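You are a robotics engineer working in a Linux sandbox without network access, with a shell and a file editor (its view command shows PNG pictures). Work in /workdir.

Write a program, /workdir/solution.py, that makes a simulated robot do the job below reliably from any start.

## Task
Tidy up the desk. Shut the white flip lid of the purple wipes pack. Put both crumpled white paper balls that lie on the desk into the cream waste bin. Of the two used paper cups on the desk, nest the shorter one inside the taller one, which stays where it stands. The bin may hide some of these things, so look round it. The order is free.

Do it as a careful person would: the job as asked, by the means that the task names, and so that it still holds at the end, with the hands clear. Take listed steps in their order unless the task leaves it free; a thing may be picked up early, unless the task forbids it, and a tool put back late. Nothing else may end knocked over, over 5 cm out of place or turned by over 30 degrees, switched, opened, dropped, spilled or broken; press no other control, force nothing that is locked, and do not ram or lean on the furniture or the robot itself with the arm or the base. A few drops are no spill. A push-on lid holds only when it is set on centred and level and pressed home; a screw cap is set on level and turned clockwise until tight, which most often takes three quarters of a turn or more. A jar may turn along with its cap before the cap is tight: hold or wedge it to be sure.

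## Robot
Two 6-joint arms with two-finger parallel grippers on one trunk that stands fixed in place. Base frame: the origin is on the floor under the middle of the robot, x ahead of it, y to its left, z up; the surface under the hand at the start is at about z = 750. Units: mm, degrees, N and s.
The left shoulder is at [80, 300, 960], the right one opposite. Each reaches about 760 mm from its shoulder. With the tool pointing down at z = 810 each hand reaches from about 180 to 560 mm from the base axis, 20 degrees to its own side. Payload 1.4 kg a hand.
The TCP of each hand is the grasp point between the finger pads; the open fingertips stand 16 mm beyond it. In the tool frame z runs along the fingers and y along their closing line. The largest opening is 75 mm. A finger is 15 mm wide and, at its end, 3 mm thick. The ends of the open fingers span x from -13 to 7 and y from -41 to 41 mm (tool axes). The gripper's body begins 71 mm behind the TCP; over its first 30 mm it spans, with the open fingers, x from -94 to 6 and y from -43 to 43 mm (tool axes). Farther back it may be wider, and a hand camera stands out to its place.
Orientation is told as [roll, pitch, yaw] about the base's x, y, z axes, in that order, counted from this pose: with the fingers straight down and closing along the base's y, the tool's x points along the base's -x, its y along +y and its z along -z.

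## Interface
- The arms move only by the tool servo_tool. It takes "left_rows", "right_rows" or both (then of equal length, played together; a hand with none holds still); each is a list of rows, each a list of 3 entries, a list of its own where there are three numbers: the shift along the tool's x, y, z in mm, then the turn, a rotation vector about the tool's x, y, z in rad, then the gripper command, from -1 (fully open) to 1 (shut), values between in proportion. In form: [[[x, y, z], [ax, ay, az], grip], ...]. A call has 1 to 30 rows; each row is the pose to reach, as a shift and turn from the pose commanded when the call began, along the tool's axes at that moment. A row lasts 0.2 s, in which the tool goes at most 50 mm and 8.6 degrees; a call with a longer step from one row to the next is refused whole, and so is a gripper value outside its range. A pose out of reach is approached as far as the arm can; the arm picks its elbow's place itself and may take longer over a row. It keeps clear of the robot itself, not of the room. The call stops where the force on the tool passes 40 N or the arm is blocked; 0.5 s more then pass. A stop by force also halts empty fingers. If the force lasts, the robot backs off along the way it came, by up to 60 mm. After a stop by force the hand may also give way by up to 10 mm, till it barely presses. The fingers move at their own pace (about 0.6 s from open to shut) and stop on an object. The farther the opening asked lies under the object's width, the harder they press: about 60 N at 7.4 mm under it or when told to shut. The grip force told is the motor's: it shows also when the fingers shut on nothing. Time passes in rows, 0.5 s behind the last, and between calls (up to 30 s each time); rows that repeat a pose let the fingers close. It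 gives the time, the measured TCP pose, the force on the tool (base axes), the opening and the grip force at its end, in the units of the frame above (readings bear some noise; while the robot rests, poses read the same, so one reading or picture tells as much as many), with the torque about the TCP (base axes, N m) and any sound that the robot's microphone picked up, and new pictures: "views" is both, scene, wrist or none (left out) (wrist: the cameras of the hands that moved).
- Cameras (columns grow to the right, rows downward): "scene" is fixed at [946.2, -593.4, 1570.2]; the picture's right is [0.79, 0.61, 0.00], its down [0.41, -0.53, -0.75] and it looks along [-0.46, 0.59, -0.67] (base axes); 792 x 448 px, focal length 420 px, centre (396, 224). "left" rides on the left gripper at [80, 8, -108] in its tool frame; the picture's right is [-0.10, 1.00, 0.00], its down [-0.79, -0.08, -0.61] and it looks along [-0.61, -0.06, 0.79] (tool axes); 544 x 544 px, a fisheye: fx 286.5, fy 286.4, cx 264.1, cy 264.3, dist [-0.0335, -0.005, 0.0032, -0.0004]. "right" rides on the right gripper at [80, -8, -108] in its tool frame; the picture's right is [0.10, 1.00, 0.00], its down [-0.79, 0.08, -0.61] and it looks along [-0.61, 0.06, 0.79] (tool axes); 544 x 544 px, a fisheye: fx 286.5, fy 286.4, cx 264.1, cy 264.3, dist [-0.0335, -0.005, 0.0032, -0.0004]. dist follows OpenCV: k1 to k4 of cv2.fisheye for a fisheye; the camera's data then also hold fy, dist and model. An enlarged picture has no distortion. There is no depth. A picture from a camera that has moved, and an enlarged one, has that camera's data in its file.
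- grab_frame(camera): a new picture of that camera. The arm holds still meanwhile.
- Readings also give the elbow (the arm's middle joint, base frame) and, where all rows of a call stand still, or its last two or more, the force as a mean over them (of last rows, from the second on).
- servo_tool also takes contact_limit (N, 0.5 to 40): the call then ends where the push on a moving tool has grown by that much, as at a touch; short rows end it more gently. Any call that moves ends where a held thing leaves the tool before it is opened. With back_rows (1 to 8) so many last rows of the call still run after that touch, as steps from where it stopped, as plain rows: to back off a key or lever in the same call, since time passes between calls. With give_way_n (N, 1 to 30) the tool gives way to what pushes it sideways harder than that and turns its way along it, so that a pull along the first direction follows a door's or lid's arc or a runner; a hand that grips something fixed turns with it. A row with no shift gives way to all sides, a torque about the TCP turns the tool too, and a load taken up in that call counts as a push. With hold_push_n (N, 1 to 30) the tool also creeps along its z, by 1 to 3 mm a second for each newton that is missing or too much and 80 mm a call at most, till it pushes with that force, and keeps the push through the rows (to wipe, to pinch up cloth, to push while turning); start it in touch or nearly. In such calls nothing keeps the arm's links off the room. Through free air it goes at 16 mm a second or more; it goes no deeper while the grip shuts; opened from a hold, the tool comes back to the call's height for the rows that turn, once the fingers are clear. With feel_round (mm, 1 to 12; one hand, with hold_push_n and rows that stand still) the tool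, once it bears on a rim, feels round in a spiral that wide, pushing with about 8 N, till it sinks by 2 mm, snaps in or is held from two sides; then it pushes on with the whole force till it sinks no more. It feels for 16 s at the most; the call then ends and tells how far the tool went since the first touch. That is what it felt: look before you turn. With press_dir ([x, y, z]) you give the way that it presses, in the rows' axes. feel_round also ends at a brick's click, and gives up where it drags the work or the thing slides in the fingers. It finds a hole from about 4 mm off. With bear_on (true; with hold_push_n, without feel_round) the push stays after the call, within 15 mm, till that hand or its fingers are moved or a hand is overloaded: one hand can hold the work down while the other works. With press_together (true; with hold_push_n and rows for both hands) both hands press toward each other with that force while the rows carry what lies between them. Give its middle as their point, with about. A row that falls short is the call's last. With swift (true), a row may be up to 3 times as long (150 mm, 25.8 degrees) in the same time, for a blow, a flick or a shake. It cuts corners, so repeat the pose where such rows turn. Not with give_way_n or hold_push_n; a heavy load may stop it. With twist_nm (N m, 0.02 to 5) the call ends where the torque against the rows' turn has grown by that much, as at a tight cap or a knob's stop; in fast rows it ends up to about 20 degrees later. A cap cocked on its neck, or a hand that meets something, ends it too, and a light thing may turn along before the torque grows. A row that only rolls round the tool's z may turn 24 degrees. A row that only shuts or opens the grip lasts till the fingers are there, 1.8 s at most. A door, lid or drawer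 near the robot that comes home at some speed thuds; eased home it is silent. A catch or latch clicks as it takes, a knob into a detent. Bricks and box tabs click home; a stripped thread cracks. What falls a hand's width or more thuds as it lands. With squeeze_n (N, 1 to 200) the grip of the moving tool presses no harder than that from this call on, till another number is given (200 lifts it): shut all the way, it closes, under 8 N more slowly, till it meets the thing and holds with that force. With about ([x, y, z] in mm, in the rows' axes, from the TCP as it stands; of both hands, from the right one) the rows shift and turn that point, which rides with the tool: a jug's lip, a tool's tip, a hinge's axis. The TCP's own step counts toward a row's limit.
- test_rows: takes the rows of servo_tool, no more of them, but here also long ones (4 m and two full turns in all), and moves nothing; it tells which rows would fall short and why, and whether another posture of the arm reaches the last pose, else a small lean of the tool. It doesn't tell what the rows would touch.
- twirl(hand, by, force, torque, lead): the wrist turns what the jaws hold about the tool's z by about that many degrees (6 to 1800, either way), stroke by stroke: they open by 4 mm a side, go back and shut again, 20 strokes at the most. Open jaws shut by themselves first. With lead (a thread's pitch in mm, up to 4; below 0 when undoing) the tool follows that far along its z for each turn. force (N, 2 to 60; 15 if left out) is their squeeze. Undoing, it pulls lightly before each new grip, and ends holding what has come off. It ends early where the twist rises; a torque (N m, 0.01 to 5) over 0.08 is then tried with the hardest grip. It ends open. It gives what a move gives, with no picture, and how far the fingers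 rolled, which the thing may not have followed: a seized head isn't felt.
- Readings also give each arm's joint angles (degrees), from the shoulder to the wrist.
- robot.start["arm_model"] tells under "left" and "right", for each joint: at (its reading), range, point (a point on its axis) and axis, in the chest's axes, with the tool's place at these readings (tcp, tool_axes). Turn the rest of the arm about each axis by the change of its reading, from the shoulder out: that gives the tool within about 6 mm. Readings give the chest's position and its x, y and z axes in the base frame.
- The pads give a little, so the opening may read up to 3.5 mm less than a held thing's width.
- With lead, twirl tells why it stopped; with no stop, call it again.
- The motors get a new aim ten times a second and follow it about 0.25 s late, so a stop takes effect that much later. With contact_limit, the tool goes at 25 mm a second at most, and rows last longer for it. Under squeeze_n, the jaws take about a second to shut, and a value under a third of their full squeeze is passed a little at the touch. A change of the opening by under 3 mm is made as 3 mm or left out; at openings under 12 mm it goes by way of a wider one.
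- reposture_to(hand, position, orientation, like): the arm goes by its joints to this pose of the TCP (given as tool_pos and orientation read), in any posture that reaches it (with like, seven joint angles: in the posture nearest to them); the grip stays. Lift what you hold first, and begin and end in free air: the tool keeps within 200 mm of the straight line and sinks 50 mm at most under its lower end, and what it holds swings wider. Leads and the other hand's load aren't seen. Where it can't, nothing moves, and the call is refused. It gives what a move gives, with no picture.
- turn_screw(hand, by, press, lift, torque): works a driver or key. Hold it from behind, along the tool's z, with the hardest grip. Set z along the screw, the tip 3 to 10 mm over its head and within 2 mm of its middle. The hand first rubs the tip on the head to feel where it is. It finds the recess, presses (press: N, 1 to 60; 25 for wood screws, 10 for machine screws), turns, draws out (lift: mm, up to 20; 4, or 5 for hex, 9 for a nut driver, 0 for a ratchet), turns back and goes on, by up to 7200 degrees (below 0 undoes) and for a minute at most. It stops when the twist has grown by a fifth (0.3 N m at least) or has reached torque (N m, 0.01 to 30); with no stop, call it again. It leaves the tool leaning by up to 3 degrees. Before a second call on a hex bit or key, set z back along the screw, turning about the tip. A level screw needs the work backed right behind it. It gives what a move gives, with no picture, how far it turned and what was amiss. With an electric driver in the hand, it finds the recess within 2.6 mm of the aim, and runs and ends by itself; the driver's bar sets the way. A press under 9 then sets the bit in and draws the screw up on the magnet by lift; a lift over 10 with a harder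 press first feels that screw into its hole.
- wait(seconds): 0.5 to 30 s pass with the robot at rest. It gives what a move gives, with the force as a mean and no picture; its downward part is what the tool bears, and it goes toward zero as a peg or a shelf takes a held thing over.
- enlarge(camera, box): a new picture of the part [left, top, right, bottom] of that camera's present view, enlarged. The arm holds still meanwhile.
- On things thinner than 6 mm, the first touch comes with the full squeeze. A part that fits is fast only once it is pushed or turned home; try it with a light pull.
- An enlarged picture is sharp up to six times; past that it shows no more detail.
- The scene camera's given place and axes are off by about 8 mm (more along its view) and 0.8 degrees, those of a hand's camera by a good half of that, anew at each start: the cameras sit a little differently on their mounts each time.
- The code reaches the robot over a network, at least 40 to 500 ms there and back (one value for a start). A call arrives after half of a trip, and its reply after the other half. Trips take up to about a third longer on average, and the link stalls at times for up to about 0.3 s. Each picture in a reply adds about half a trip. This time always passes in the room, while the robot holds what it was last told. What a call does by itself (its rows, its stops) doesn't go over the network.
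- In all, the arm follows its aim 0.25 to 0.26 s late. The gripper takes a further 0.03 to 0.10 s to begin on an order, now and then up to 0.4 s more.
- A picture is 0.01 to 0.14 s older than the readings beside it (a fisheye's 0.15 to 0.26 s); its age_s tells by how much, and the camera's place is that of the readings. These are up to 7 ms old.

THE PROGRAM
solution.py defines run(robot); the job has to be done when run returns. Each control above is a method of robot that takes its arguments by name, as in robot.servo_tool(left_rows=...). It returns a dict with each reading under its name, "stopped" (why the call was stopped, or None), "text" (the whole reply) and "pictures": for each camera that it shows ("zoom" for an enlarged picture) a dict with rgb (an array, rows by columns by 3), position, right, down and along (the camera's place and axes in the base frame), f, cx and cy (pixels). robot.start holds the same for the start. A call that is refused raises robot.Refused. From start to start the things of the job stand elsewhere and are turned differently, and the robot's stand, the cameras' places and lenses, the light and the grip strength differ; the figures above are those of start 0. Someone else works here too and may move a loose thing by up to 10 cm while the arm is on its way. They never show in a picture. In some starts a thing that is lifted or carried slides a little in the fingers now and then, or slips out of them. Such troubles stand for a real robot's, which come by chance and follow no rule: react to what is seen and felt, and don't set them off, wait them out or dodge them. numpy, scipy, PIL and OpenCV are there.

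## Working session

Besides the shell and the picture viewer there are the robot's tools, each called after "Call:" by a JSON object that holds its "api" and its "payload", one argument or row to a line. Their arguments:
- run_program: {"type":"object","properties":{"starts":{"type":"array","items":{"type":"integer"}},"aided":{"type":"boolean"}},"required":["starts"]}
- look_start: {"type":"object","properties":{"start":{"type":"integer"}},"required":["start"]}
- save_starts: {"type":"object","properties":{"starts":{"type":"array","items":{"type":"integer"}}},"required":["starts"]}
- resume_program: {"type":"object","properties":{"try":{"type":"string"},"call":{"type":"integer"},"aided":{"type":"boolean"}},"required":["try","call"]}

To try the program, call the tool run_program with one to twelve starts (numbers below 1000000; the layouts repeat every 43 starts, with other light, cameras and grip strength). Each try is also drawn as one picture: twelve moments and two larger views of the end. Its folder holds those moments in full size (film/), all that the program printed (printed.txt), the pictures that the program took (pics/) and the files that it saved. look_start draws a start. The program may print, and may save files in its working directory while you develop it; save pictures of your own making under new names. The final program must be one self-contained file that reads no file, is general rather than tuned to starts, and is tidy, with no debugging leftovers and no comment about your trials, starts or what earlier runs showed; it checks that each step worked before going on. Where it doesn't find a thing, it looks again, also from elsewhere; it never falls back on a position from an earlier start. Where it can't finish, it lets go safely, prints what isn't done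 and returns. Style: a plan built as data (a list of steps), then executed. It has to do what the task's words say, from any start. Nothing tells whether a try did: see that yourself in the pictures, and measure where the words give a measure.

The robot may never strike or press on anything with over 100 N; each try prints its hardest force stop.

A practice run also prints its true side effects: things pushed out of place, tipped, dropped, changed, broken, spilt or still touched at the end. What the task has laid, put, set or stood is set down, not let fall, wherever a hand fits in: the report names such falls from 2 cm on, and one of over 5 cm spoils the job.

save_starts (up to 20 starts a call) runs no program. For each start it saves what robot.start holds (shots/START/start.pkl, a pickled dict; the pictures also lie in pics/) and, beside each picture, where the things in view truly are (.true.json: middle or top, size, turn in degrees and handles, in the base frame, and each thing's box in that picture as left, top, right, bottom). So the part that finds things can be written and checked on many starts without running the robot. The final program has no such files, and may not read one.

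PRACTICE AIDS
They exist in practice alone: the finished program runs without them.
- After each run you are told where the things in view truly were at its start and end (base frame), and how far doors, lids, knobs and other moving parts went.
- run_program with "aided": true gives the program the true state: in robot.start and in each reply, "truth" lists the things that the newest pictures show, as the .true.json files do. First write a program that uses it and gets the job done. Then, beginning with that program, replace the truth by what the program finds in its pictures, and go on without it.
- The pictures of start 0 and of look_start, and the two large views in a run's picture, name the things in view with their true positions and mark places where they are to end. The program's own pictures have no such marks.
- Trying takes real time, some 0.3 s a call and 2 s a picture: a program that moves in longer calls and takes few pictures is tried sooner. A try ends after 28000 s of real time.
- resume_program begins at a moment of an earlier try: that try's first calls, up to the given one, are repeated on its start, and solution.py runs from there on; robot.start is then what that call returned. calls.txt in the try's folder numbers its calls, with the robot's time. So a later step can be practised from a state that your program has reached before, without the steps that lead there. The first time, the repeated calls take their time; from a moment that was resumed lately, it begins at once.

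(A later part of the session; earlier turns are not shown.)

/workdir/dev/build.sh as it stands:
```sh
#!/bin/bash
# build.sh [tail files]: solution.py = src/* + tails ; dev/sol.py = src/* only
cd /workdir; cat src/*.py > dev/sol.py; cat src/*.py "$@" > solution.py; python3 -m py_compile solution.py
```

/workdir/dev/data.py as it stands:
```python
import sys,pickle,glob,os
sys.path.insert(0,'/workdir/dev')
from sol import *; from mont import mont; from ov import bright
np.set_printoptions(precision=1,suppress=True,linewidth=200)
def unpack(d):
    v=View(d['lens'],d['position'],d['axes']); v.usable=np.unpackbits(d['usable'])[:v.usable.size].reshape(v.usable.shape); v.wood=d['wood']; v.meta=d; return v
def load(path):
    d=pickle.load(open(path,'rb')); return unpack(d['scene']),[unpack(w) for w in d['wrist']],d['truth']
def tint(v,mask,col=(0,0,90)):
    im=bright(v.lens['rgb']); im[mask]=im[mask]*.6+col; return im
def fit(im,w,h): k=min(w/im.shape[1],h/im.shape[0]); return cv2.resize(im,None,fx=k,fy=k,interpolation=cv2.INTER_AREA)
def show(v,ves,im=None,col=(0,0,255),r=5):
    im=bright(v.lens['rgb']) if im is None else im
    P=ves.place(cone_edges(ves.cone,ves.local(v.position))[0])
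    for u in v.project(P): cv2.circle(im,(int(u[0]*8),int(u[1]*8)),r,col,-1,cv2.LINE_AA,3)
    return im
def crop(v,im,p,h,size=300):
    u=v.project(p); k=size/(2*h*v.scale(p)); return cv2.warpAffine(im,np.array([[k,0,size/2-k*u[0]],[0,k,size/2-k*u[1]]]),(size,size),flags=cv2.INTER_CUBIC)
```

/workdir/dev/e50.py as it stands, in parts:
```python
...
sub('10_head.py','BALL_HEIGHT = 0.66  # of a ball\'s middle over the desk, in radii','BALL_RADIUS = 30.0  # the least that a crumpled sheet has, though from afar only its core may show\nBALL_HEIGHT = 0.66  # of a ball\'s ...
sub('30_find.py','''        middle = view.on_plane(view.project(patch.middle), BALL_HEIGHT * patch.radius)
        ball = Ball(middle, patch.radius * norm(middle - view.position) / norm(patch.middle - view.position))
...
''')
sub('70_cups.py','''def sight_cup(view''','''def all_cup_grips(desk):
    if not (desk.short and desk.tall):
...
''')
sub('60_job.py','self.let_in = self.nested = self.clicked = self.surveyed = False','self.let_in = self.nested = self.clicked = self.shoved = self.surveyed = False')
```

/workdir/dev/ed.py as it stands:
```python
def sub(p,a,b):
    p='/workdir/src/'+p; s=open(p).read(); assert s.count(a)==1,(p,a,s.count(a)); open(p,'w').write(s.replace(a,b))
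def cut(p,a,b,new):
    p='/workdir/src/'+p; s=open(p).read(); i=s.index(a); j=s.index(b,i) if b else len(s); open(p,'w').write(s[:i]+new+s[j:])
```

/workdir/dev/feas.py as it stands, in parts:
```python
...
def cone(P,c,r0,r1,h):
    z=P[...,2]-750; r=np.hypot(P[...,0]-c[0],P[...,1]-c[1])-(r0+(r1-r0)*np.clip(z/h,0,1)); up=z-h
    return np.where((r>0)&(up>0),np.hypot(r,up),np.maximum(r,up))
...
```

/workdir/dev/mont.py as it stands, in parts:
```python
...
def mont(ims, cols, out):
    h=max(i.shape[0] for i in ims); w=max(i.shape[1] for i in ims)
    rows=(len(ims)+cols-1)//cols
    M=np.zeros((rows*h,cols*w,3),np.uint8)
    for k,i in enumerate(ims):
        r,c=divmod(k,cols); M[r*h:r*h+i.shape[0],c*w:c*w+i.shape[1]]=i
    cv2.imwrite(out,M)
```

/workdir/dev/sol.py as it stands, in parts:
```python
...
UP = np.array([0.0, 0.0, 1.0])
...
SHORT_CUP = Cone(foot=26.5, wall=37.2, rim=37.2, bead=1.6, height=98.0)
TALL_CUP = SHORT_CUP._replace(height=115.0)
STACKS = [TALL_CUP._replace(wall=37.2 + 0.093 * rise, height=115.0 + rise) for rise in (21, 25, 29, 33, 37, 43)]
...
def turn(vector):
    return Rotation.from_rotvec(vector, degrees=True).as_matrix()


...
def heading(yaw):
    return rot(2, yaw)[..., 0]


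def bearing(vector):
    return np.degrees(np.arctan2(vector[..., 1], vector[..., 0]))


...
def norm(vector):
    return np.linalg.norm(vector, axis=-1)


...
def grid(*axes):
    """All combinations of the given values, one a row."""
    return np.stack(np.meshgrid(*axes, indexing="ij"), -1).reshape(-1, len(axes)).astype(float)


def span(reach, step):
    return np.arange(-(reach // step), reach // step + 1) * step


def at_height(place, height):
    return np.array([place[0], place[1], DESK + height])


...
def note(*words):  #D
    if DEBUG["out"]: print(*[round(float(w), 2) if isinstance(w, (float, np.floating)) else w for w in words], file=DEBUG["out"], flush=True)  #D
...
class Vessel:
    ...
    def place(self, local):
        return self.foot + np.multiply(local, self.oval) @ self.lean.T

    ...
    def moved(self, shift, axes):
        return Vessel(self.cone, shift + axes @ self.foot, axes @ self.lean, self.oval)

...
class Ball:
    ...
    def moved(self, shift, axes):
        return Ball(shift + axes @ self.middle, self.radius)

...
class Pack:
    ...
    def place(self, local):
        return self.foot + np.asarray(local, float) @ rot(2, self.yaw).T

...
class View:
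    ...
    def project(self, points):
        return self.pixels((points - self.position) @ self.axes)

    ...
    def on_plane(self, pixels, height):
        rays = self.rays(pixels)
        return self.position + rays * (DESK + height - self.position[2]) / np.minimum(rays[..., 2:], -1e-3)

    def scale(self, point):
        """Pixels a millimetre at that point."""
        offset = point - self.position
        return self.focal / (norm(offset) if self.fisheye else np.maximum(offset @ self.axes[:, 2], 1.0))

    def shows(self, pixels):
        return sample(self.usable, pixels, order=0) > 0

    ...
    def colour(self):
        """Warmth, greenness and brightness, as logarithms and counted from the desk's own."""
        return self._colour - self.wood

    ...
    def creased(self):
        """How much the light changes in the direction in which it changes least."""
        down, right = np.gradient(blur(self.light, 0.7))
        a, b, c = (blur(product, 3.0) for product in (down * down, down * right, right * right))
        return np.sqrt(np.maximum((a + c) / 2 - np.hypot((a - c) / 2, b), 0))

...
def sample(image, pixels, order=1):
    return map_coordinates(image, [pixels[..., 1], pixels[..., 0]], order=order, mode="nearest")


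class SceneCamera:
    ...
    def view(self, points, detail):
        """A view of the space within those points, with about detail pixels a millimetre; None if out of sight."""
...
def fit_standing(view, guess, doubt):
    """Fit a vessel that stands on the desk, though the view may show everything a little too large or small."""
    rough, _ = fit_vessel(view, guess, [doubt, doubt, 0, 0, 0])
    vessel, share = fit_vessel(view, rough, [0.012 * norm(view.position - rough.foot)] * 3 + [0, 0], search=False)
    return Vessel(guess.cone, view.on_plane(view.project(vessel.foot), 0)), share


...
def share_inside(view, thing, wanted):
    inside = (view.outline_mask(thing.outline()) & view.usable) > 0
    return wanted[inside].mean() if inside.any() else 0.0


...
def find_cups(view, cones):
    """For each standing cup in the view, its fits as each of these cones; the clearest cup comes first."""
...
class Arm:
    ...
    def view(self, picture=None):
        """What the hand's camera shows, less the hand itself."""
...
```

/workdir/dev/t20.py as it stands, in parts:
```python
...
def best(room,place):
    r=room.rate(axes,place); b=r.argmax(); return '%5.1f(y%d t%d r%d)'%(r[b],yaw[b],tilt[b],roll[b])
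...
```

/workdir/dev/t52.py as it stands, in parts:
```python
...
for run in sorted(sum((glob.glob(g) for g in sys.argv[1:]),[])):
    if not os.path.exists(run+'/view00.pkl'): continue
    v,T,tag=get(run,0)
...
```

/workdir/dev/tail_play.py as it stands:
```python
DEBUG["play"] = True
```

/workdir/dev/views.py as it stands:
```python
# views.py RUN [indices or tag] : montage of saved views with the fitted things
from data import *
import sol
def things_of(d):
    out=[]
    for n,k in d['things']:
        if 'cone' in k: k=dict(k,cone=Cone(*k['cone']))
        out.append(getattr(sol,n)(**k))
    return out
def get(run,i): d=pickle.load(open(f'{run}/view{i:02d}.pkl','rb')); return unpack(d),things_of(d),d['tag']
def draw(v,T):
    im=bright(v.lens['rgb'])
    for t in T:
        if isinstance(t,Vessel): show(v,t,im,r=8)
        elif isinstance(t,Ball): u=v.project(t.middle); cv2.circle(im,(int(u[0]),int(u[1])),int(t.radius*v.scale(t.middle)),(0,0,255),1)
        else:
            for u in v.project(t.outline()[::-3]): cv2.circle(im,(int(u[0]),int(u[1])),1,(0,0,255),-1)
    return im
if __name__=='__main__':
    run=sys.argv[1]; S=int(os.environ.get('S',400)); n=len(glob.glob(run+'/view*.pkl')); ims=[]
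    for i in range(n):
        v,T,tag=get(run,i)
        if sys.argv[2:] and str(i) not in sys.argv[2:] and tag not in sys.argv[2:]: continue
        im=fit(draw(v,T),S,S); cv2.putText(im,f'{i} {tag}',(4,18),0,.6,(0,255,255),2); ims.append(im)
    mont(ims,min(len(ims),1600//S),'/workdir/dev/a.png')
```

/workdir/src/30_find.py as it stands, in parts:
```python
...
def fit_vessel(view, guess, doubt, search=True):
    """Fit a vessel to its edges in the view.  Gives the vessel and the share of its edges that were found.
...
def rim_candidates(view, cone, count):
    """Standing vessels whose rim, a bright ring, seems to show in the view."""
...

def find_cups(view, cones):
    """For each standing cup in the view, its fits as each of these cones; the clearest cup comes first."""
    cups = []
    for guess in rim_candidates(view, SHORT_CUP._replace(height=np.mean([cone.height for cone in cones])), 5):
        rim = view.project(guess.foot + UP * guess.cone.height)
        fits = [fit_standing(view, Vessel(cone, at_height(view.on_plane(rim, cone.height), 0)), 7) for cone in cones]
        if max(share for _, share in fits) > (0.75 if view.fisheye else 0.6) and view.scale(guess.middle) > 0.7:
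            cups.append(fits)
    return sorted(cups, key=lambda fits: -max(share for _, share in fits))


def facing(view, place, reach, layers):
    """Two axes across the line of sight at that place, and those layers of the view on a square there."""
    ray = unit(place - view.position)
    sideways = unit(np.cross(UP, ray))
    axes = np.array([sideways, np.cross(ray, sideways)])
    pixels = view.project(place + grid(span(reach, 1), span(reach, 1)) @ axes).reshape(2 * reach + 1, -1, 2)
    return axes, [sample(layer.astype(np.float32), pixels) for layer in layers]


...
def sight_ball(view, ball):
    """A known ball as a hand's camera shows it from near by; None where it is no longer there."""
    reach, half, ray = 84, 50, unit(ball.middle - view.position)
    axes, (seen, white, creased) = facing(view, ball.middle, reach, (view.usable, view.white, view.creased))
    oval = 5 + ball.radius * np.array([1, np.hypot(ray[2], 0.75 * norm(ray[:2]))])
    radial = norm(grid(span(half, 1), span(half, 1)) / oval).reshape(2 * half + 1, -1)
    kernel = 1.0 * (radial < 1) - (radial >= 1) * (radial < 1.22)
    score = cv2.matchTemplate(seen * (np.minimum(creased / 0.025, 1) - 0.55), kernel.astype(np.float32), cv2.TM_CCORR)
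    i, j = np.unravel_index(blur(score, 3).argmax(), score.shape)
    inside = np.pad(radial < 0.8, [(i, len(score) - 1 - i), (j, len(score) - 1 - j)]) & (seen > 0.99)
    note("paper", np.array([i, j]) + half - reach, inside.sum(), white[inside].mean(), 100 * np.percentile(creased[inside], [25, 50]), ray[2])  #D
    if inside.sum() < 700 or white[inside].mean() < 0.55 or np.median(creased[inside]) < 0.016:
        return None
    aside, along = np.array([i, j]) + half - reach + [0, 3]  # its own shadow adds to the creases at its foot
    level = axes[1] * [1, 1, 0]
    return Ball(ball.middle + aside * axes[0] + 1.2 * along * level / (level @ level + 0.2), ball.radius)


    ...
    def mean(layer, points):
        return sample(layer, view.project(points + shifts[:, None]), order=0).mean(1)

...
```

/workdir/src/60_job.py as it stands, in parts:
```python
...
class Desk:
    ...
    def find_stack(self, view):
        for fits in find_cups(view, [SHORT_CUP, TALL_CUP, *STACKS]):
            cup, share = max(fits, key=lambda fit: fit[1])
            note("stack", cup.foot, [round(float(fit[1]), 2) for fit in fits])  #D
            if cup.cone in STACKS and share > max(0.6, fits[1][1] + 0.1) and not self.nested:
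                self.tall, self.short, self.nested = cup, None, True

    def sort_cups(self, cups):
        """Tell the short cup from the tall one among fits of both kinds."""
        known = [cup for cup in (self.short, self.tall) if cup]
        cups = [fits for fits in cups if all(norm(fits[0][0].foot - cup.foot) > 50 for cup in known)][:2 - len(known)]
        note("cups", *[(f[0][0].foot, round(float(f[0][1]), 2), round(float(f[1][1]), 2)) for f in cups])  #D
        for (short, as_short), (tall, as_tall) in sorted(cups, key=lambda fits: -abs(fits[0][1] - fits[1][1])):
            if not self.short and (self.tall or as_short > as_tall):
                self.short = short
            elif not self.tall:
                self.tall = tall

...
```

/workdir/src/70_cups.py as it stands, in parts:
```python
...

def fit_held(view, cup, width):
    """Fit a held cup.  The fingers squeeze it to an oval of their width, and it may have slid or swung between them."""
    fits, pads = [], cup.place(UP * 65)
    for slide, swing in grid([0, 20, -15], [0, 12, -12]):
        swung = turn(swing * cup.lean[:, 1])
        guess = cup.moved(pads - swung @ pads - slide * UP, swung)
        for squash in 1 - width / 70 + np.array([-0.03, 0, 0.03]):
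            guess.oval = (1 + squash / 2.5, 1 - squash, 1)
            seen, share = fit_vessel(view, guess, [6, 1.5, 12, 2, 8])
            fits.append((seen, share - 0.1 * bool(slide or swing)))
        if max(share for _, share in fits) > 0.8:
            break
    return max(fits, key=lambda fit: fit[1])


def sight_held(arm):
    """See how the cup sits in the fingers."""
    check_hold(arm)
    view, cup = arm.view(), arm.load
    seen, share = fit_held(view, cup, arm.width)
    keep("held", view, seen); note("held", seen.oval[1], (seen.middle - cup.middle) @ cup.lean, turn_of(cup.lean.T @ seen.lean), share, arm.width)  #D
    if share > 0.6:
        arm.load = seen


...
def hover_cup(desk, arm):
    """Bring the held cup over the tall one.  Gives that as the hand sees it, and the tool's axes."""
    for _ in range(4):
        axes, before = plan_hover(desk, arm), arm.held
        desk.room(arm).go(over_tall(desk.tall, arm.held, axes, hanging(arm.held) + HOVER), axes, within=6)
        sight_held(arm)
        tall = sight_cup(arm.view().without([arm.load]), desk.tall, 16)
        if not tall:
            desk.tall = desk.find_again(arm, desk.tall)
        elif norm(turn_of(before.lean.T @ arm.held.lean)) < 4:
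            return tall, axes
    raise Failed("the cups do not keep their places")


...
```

```bash
cd /workdir/dev; grep -n "^paper" -A1 ../runs/045_start39099/out.txt | cut -c1-100; grep -h "^paper" ../runs/04*/out.txt | sed 's/\[[^]]*\]//; s/[][]//g' | awk '{print $3, $5}' | sort -n | awk '{printf "%s/%s ", $1,$2}' | cut -c1-600; cat > t55.py <<'E'
from views import *
ims=[]
for a in sys.argv[1:]:
    run,i=a.split(':'); v,T,tag=get('../runs/'+run,int(i)); c=T[-1]
    ims.append(crop(v,draw(v,T),c.middle,80,260))
    if isinstance(c,Ball): ims.append(crop(v,tint(v,v.white),c.middle,80,260)); u=v.project(c.middle).astype(int); print(a,np.percentile(v.colour[u[1]-20:u[1]+20,u[0]-20:u[0]+20].reshape(-1,3),[10,50,90],axis=0).T.round(2).tolist())
mont(ims,6,'a.png')
E
python3 t55.py 045_start185822:24 045_start185822:42 045_start39099:$(grep -A1 "^paper" ../runs/045_start39099/out.txt | grep -o "view [0-9]*" | sed -n 2p | cut -c6-) $(grep -o "view [0-9]* held" ../runs/045_start39099/out.txt | head -6 | awk '{print "045_start39099:"$2}')
```

```text
33:paper [-2 -6] 2303 0.98 [3.5 4.6] -0.83
34-[view 6 ball]
--
221:paper [ 1 -5] 2293 0.42 [3.4 4.5] -0.18
222-[view 48 ball]
--
310:paper [ 0 -3] 2341 0.85 [3.5 4.6] -0.31
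311-[view 70 ball]
0.34/1.2 0.38/5.4 0.42/4.5 0.47/4.7 0.48/4.7 0.49/4.9 0.49/5. 0.5/4.7 0.52/5.2 0.64/3.9 0.65/4.6 0.66/5.6 0.67/3.6 0.73/4.7 0.75/4.4 0.75/4.5 0.77/3.6 0.77/4.3 0.78/4.7 0.78/4.7 0.78/4.9 0.8/4. 0.81/5.3 0.82/4.2 0.82/4.2 0.84/4.9 0.84/5.2 0.84/6.2 0.85/4.1 0.85/4.6 0.85/5.5 0.86/4.4 0.86/4.6 0.87/4.4 0.87/4.4 0.87/4.6 0.87/4.6 0.88/4.1 0.9/4. 0.9/4.3 0.91/4.4 0.92/4.7 0.93/4.4 0.93/4.8 0.94/3.5 0.94/4.1 0.95/3.8 0.95/4. 0.95/4.8 0.96/3.9 0.96/4. 0.97/4.1 0.97/4.1 0.97/4.5 0.97/4.7 0.98/3.4 0.98/3.7 0.98/3.8 0.98/3.8 0.98/3.9 0.98/4. 0.98/4.1 0.98/4.2 0.98/4.5 0.98/4.6 0.98/4.8 0.99/3.4 0.99/3.
045_start185822:24 [[-0.26, -0.15, -0.07], [-0.02, -0.0, 0.02], [-1.06, -0.56, -0.18]]
045_start185822:42 [[-0.26, -0.16, -0.07], [-0.02, -0.01, 0.0], [-0.91, -0.57, -0.1]]
045_start39099:48 [[-0.25, -0.15, -0.03], [-0.01, 0.0, 0.02], [-1.18, -0.63, 0.02]]
```

View /workdir/dev/a.png

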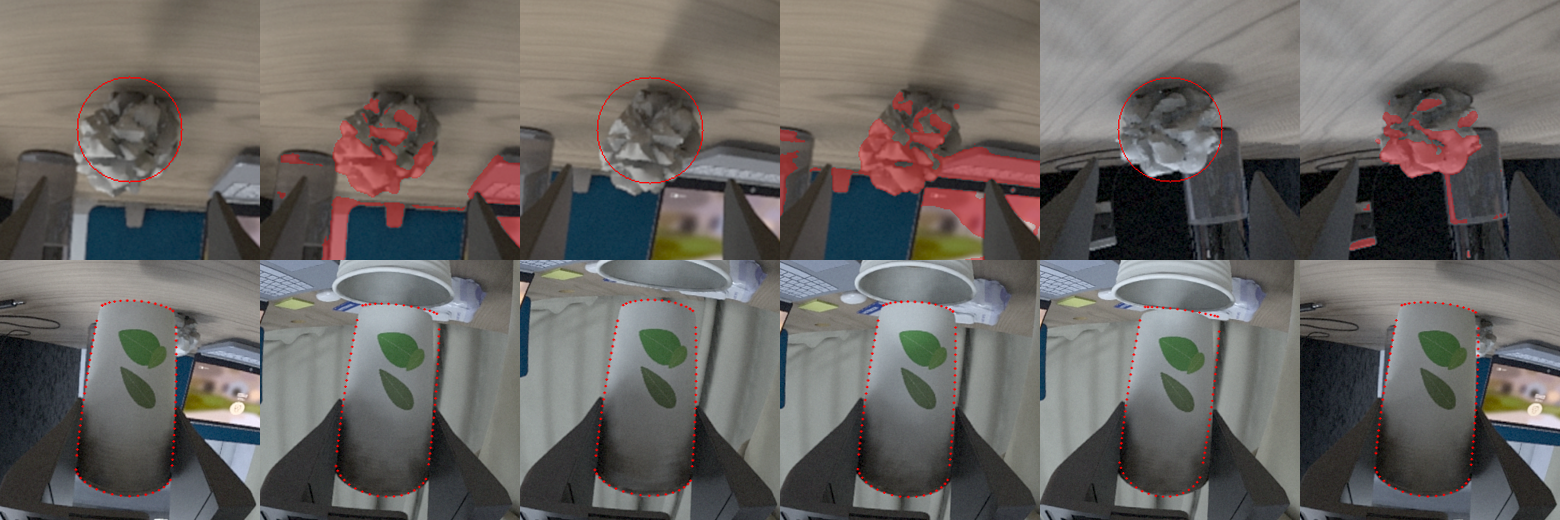

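```bash
cd /workdir/dev; python3 - <<'E'
from ed import *
sub('30_find.py','white[inside].mean() < 0.55 or np.median(creased[inside]) < 0.016:','white[inside].mean() < 0.2 or np.median(creased[inside]) < 0.02:')
cut('70_cups.py','def fit_held(view, cup, width):','def sight_held','''def fit_held(view, cup, width):
    """Fit a held cup, which the fingers squeeze to an oval of their width.

    Most likely it sits as before; the farther it would have slid or swung, the less credit a fit gets."""
    fits, pads = [], cup.place(UP * 65)
    shifted = [(slide, swing, 1, -0.1) for slide, swing in grid([0, 20, -15], [0, 12, -12])[1:]]
    for slide, swing, doubt, credit in [(0, 0, 0.25, 0.1), (0, 0, 1, 0), *shifted]:
        swung = turn(swing * cup.lean[:, 1])
        guess = cup.moved(pads - swung @ pads - slide * UP, swung)
        for squash in 1 - width / 70 + np.array([-0.03, 0, 0.03]):
            guess.oval = (1 + squash / 2.5, 1 - squash, 1)
            seen, share = fit_vessel(view, guess, doubt * np.array([6, 3, 12, 3, 8]))
            fits.append((seen, share + credit))
        if max(share for _, share in fits) > 0.85:
            break
    return max(fits, key=lambda fit: fit[1])


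''')
sub('70_cups.py','''    for _ in range(4):
        axes, before''','''    for leeway in (4, 8, 12, 16):
        axes, before''')
sub('70_cups.py','arm.held.lean)) < 4:','arm.held.lean)) < leeway:')
E
bash build.sh; cat > t56.py <<'E'
from views import *
import re
rng=np.random.default_rng(1); E=[];P=[]
for run in sorted(glob.glob('../runs/04[01345]*')):
    H=re.findall(r'\[view (\d+) held\]\nheld .* ([\d.]+)\n',open(run+'/out.txt').read())
    if len(H)<2: continue
    v0,T,_=get(run,int(H[0][0])); c=T[0].moved(-v0.position@v0.axes,v0.axes.T)
    for i,w in H[1:5]:
        v,T,_=get(run,int(i)); p=c.moved(v.position,v.axes); s,sh=fit_held(v,p,float(w))
        d,do=(s.place(UP*20)-p.place(UP*20))@p.lean,(T[0].place(UP*20)-p.place(UP*20))@p.lean; E.append([norm(d[:2]),norm(do[:2])])
        if norm(d)>4 or sh<.8: print(run[8:],i,'new',d,round(sh,2),'old',do)
        slide,swing=rng.uniform(0,20),rng.uniform(-12,12); pads=s.place(UP*65); R=turn(swing*s.lean[:,1])
        q,_=fit_held(v,s.moved(pads-R@pads+slide*UP,R),float(w)); P.append(norm((q.place(UP*20)-s.place(UP*20))))
print(len(E),np.percentile(E,[50,90,100],axis=0).T,np.percentile(P,[50,75,90,100]))
E
python3 t56.py
```

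```text
040_start6010 38 new [-5.5 -0.2 -1.6] 0.98 old [-0.2 -0.2 -0.5]
043_start23 29 new [-22.8  -0.9 -27.1] 0.87 old [-22.1  -1.4  -3.4]
043_start24 41 new [-4.8 -3.5  0.3] 1.04 old [-1.6 -3.4  0.9]
043_start29 42 new [2.6 0.1 3.9] 1.02 old [3.  0.1 4. ]
043_start29 43 new [2.1 1.3 3.8] 0.96 old [1.4 0.8 3.5]
044_start382187 18 new [-5.4 -0.3 -0.9] 1.01 old [-5.5 -0.3 -0.9]
045_start39099 23 new [-6.2  0.9 -1.3] 0.92 old [-6.4  1.  -1.3]
50 [[ 1.2  3.6 22.8]
 [ 1.5  5.7 22.2]] [0.2 0.7 4.1 9.4]
```

```bash
cd /workdir/dev; cat > t57.py <<'E'
import glob,re,sys,numpy as np
S={k:[] for k in 'short tall1 tallN lid body margin cupfind binagain learn'.split()}
for f in sorted(sum((glob.glob(g+'/out.txt') for g in sys.argv[1:]),[])):
    L=open(f).read().split('\n'); n=f[8:-8]
    for i,l in enumerate(L):
        w=l.split()
        if l.startswith('cup 98'): S['short'].append((float(w[-1]),n))
        if l.startswith('cup 115'): S['tall1' if L[i-2].startswith('held') else 'tallN'].append((float(w[-1]),n))
        if l.startswith('lid seen'): x=re.sub(r'\[[^\]]*\]','',l).split(); S['lid'].append((float(x[3]),n)); S['body'].append((float(x[5]),n))
        if l.startswith('again 255'): S['binagain'].append((float(w[-1]),n))
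        if l.startswith('look'): S['learn'].append((w[2]=='True',n))
        if l.startswith('cups'):
            p=[(float(a),float(b)) for a,b in re.findall(r'\), ([\d.]+), ([\d.]+)\)',l)]
            if len(p)==2: S['margin'].append((round(abs((p[0][0]-p[0][1])-(p[1][0]-p[1][1])),2),n)); S['cupfind'].append((min(max(q) for q in p),n))
for k,v in S.items(): v.sort(); print(k,len(v),'median',v[len(v)//2][0],*[f'{a}:{b[1:].replace("_start","/")}' for a,b in v[:5]])
E
python3 t57.py '../runs/04[0145]*'; cat > t58.py <<'E'
from views import *
r=[];b=[]
for run in sorted(glob.glob('../runs/04[0145]*')):
    v,T,_=get(run,0); cream=(v.colour[...,1]>0.025)&(v.colour[...,0]>-0.25); f=fit_standing(v,T[0],16)
    r.append((f[1],share_inside(v,f[0],cream))); n=sum(isinstance(t,Ball) for t in T); b+=[run[8:]]*(n<2)
print(np.percentile(r,[0,10,50],axis=0).T*100,len(r),b)
E
python3 t58.py
```

```text
short 152 median 0.91 0.71:41/41 0.77:40/5000 0.77:45/39099 0.77:45/39099 0.78:44/645060
tall1 49 median 0.88 0.78:45/39099 0.8:45/39099 0.8:45/645053 0.81:44/4351 0.81:44/516033
tallN 152 median 0.89 0.61:45/382187 0.65:45/382187 0.73:45/185822 0.74:40/4012 0.75:45/100841
lid 35 median 0.48 0.41:44/645060 0.44:40/2003 0.44:40/3014 0.44:44/73835 0.44:45/185822
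body 35 median 0.24 0.19:44/39117 0.2:44/100844 0.2:44/645060 0.2:45/185822 0.21:41/38
margin 142 median 0.44 0.03:44/39117 0.05:41/42 0.07:41/42 0.1:41/42 0.1:41/42
cupfind 142 median 0.94 0.7:45/33418 0.71:45/33418 0.72:45/33418 0.74:45/33418 0.76:41/42
binagain 74 median 0.71 0.55:45/33418 0.56:44/39117 0.57:41/42 0.58:41/41 0.59:45/33418
learn 172 median True False:41/32 False:41/40 False:41/41 False:45/33418 False:45/9078
[[43.9 57.8 73.2]
 [95.  96.6 98.2]] 37 []
```

```bash
cd /workdir/dev; grep -h "^cups (" ../runs/044_start39117/out.txt ../runs/041_start42/out.txt | cut -c1-120; cat > t59.py <<'E'
from views import *
import re
out=[]
for run in sorted(glob.glob('../runs/04[0145]*')):
    txt=open(run+'/out.txt').read(); m=re.findall(r'\[view (\d+) cup\]\ncup 98',txt)
    if not m: continue
    v,T,_=get(run,int(m[0])); c=T[0]
    def sh(cone):
        g=Vessel(cone,at_height(c.foot,0)); r,_=fit_vessel(v,g,[14,14,4,0,0]); s,share=fit_vessel(v,r,[4,4,4,1,1],search=False); return round(float(share),2),round(float(s.foot[2]-750))
    out.append((sh(SHORT_CUP),sh(TALL_CUP),sh(SHORT_CUP._replace(height=83.))))
print(sorted(out,key=lambda o:o[0][0]-max(o[1][0],o[2][0]))[:14])
E
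python3 t59.py; python3 - <<'E'
from views import *
ims=[]
for run in ('044_start39117','041_start42'):
    v,T,_=get('../runs/'+run,0)
    for c in T[1:3]: ims.append(crop(v,draw(v,[c]),c.middle,90,300))
mont(ims,4,'a.png')
E
```

```text
cups (array([ 702.8, -205.2,  750. ]), 0.71, 0.82) (array([ 559.9, -405.6,  750. ]), 0.76, 0.77)
cups (array([ 702.7, -205.2,  750. ]), 0.71, 0.82) (array([ 559.8, -405.6,  750. ]), 0.76, 0.77)
cups (array([ 702.8, -205.3,  750. ]), 0.71, 0.8) (array([ 559.9, -405.6,  750. ]), 0.74, 0.8)
cups (array([ 651.1, -178.2,  750. ]), 0.71, 0.77) (array([ 421.3, -423.6,  750. ]), 0.77, 0.73)
cups (array([ 421.4, -423.6,  750. ]), 0.78, 0.76) (array([ 651.1, -178.2,  750. ]), 0.71, 0.76)
cups (array([ 421.3, -423.6,  750. ]), 0.77, 0.77) (array([ 651.1, -178.2,  750. ]), 0.71, 0.76)
cups (array([ 421.3, -423.6,  750. ]), 0.78, 0.74) (array([ 651.1, -178.2,  750. ]), 0.71, 0.77)
[((0.73, 0), (0.57, 4), (0.81, -1)), ((0.77, 0), (0.52, 3), (0.81, 0)), ((0.89, 0), (0.64, 2), (0.91, -1)), ((0.83, -1), (0.71, 2), (0.85, -3)), ((0.81, 1), (0.56, 2), (0.8, -2)), ((0.81, 0), (0.63, 1), (0.8, -4)), ((0.97, -1), (0.63, 1), (0.95, -3)), ((0.92, -1), (0.61, 1), (0.89, -2)), ((0.8, 1), (0.56, 3), (0.77, -1)), ((0.83, 0), (0.47, 6), (0.79, 0)), ((0.89, 1), (0.63, 3), (0.85, 0)), ((0.91, 1), (0.64, 3), (0.87, -2)), ((0.89, 0), (0.64, 3), (0.85, -3)), ((0.88, 0), (0.6, 3), (0.84, -2))]
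```

View /workdir/dev/a.png

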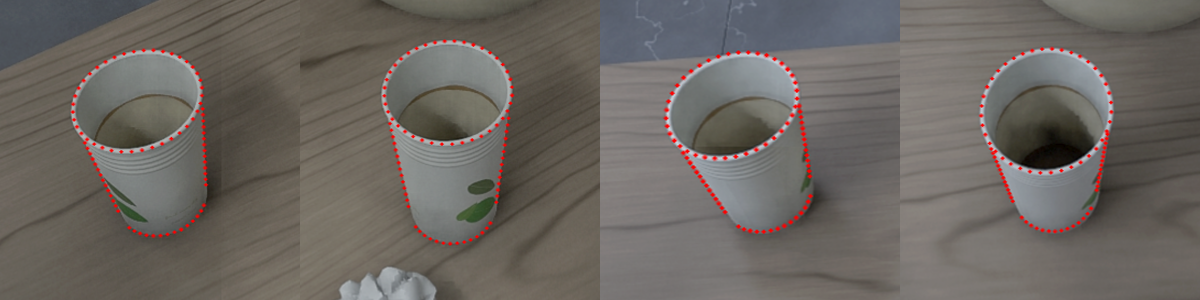

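```bash
cd /workdir/dev; cat > t60.py <<'E'
from views import *
def foot_step(view,cup):
    toward=heading(bearing(view.position-cup.foot)+span(50,5))
    inside,outside=(sample(view.colour[...,0],view.project(cup.foot+toward*r+UP*h)) for r,h in ((cup.cone.foot+.5,5),(cup.cone.foot+3.5,0)))
    return float(np.mean((outside-inside).clip(-.1,.25)))
rows=[]
for run in sorted(glob.glob('../runs/04[0145]*')+glob.glob('../runs/03[4-9]*')):
    if not os.path.exists(run+'/view00.pkl'): continue
    v,T,tag=get(run,0); known=[t for t in T if isinstance(t,Vessel) and t.cone.height<200]
    if tag!='survey': continue
    for fits in find_cups(v,[SHORT_CUP,TALL_CUP]):
        k=min(known,key=lambda t:norm(t.foot-fits[0][0].foot)); sg=1 if k.cone.height==98 else -1
        rows.append((sg*(fits[0][1]-fits[1][1]),sg*(foot_step(v,fits[0][0])-foot_step(v,fits[1][0])),sg,run[8:]))
print(len(rows)); f=lambda r:'%.2f/%.2f/%d/%s'%r
print(*map(f,sorted(rows)[:12])); print(*map(f,sorted(rows,key=lambda r:r[1])[:10])); print(np.median([r[1] for r in rows]))
E
python3 t60.py
```

```text
109
-0.43/-0.00/-1/035_start26 -0.36/-0.01/-1/036_start8 -0.04/0.01/-1/041_start37 -0.01/0.22/1/044_start39117 0.02/0.12/1/045_start33418 0.02/0.18/1/041_start42 0.05/0.16/1/041_start31 0.05/0.17/-1/041_start42 0.05/0.20/1/044_start4351 0.05/0.21/-1/041_start31 0.09/0.12/-1/044_start645060 0.09/0.19/-1/041_start35
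0.44/-0.04/1/035_start27 0.44/-0.04/1/036_start27 0.41/-0.04/1/037_start27 -0.36/-0.01/-1/036_start8 -0.43/-0.00/-1/035_start26 -0.04/0.01/-1/041_start37 0.10/0.08/-1/045_start33418 0.23/0.09/-1/034_start16 0.21/0.10/1/034_start22 0.02/0.12/1/045_start33418
0.20363525114953518
```

```bash
cd /workdir/dev; python3 - <<'E'
from ed import *
cut('30_find.py','def find_cups(view, cones):','def facing','''def foot_contrast(view, cup):
    """How much warmer the view shows the desk just before the cup's foot than the wall just over it."""
    toward = heading(bearing(view.position - cup.foot) + span(50, 5))
    wall, desk = (view.project(cup.place(toward * (cup.cone.foot + out) + up * UP)) for out, up in ((0.5, 5), (3.5, 0)))
    step = sample(view.colour[..., 0], desk) - sample(view.colour[..., 0], wall)
    return np.mean(step.clip(-0.1, 0.25) * view.shows(wall) * view.shows(desk))


def find_cups(view, cones):
    """For each standing cup in the view, its fits as each of these cones, with their merits; the clearest comes first."""
    cups = []
    for guess in rim_candidates(view, SHORT_CUP._replace(height=np.mean([cone.height for cone in cones])), 5):
        rim = view.project(guess.foot + UP * guess.cone.height)
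        fits = [fit_standing(view, Vessel(cone, at_height(view.on_plane(rim, cone.height), 0)), 7) for cone in cones]
        if max(share for _, share in fits) > (0.75 if view.fisheye else 0.6) and view.scale(guess.middle) > 0.7:
            cups.append([(cup, share + 1.5 * foot_contrast(view, cup)) for cup, share in fits])
    return sorted(cups, key=lambda fits: -max(merit for _, merit in fits))


''')
cut('60_job.py','''            cup, share = max(fits, key=lambda fit: fit[1])
            note("stack"''','''    def sort_cups''','''            cup, merit = max(fits, key=lambda fit: fit[1])
            note("stack", cup.foot, [round(float(fit[1]), 2) for fit in fits])  #D
            if cup.cone in STACKS and merit > fits[1][1] + 0.1 and not self.nested:
                self.tall, self.short, self.nested = cup, None, True

''')
E
bash build.sh; cat > t61.py <<'E'
from views import *
import re
m=[];st=[];neg=[]
for run in sorted(glob.glob('../runs/04[0145]*')):
    v,T,tag=get(run,0); c=find_cups(v,[SHORT_CUP,TALL_CUP])
    if len(c)!=2: print(run,len(c)); continue
    c.sort(key=lambda f:norm(f[0][0].foot-T[1].foot)); m.append(round(float((c[0][0][1]-c[0][1][1])-(c[1][0][1]-c[1][1][1])),2))
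    for f in find_cups(v,[SHORT_CUP,TALL_CUP,*STACKS]):
        if max(f,key=lambda x:x[1])[0].cone in STACKS: neg.append((run[8:],round(float(max(x[1] for x in f)-f[1][1]),2)))
    i=re.findall(r'\nstack .*\n(?:.*\n){0,3}?\[view (\d+) survey',open(run+'/out.txt').read())
    if i:
        v,T,_=get(run,int(i[0])); f=find_cups(v,[SHORT_CUP,TALL_CUP,*STACKS])[0]; st.append(round(float(max(x[1] for x in f[2:])-f[1][1]),2))
print(sorted(m)[:10],sorted(st)[:10],neg)
E
python3 t61.py; S=500 python3 views.py ../runs/041_start37 0
```

```text
../runs/041_start37 3
[0.42, 0.6, 0.66, 0.73, 0.75, 0.76, 0.82, 0.82, 0.83, 0.86] [0.28, 0.3, 0.33, 0.34, 0.34, 0.36, 0.37, 0.4, 0.4, 0.42] []
```

```bash
cd /workdir/dev; python3 - <<'E'
from views import *
for run in ('041_start37','035_start26','036_start8'):
    v,T,_=get('../runs/'+run,0); print(run,[t.foot[:2] for t in T[:3]])
    for f in find_cups(v,[SHORT_CUP,TALL_CUP]): print('  ',f[0][0].foot[:2],[round(float(x[1]),2) for x in f])
E
bash build.sh dev/tail_play.py; python3 -c "
print([l+43*k for l,k in zip([13,14,15,16,18,20,21],[311,2445,877,15101,4421,1009,7007])])"
```

```text
041_start37 [array([496.2, -61. ]), array([ 558. , -290.2]), array([ 703.9, -202.2])]
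   [ 558.  -290.2] [1.24, 0.72]
   [ 696.5 -201.7] [0.72, 1.23]
   [ 860.1 -438.7] [0.61, 0.57]
035_start26 [array([453.1, -53.8]), array([ 487., -404.]), array([ 695.8, -169.4])]
   [ 688.4 -163.1] [0.62, 1.29]
   [ 487. -404.] [1.28, 0.75]
   [ 813.7 -357.6] [0.79, 0.36]
036_start8 [array([ 488.8, -167.6]), array([ 448.3, -399. ]), array([ 714.6, -174.8])]
   [ 706.4 -169.3] [0.67, 1.31]
   [ 448.3 -399. ] [1.26, 0.73]
   [ 814.2 -425.3] [0.71, 0.36]
[13386, 105149, 37726, 649359, 190121, 43407, 301322]
```

```bash
cd /workdir/dev; python3 - <<'E'
from views import *
pos=[];neg=[]
for run in sorted(glob.glob('../runs/04[0145]*')+['../runs/035_start26','../runs/036_start8']):
    v,T,_=get(run,0)
    for f in find_cups(v,[SHORT_CUP,TALL_CUP]):
        c=max(f,key=lambda x:x[1])[0]; rim=v.project(c.place(heading(np.arange(0,360,9))*37.2+UP*(c.cone.height-.8)))
        r=(np.percentile(sample(v.colour[...,2],rim),30),share_inside(v,c,v.white),max(x[1] for x in f))
        (pos if min(norm(c.foot-t.foot) for t in T[1:3])<25 else neg).append(r)
np.set_printoptions(precision=2)
print(np.percentile(pos,[0,5,50],axis=0).T,np.array(neg))
E
```

```text
[[0.57 0.65 0.74]
 [0.22 0.31 0.58]
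 [0.79 1.04 1.24]] [[-1.49  0.01  0.79]
 [-1.5   0.    0.71]
 [-1.59  0.03  0.61]]
```

```bash
cd /workdir/dev; python3 - <<'E'
from ed import *
sub('30_find.py','''        if max(share for _, share in fits) > (0.75 if view.fisheye else 0.6) and view.scale(guess.middle) > 0.7:
''','''        best, share = max(fits, key=lambda fit: fit[1])
        crest = best.place(heading(np.arange(0, 360, 9)) * best.cone.rim + UP * (best.cone.height - 1))
        pale = np.percentile(sample(view.colour[..., 2], view.project(crest)), 30) > -0.4
        if pale and share > (0.75 if view.fisheye else 0.6) and view.scale(guess.middle) > 0.7:
''')
E
bash build.sh dev/tail_play.py; cp ../solution.py good_046_candidate.py; python3 - <<'E'
from views import *
v,T,_=get('../runs/041_start37',0); print(len(find_cups(v,[SHORT_CUP,TALL_CUP])))
E
```

```text
2
```

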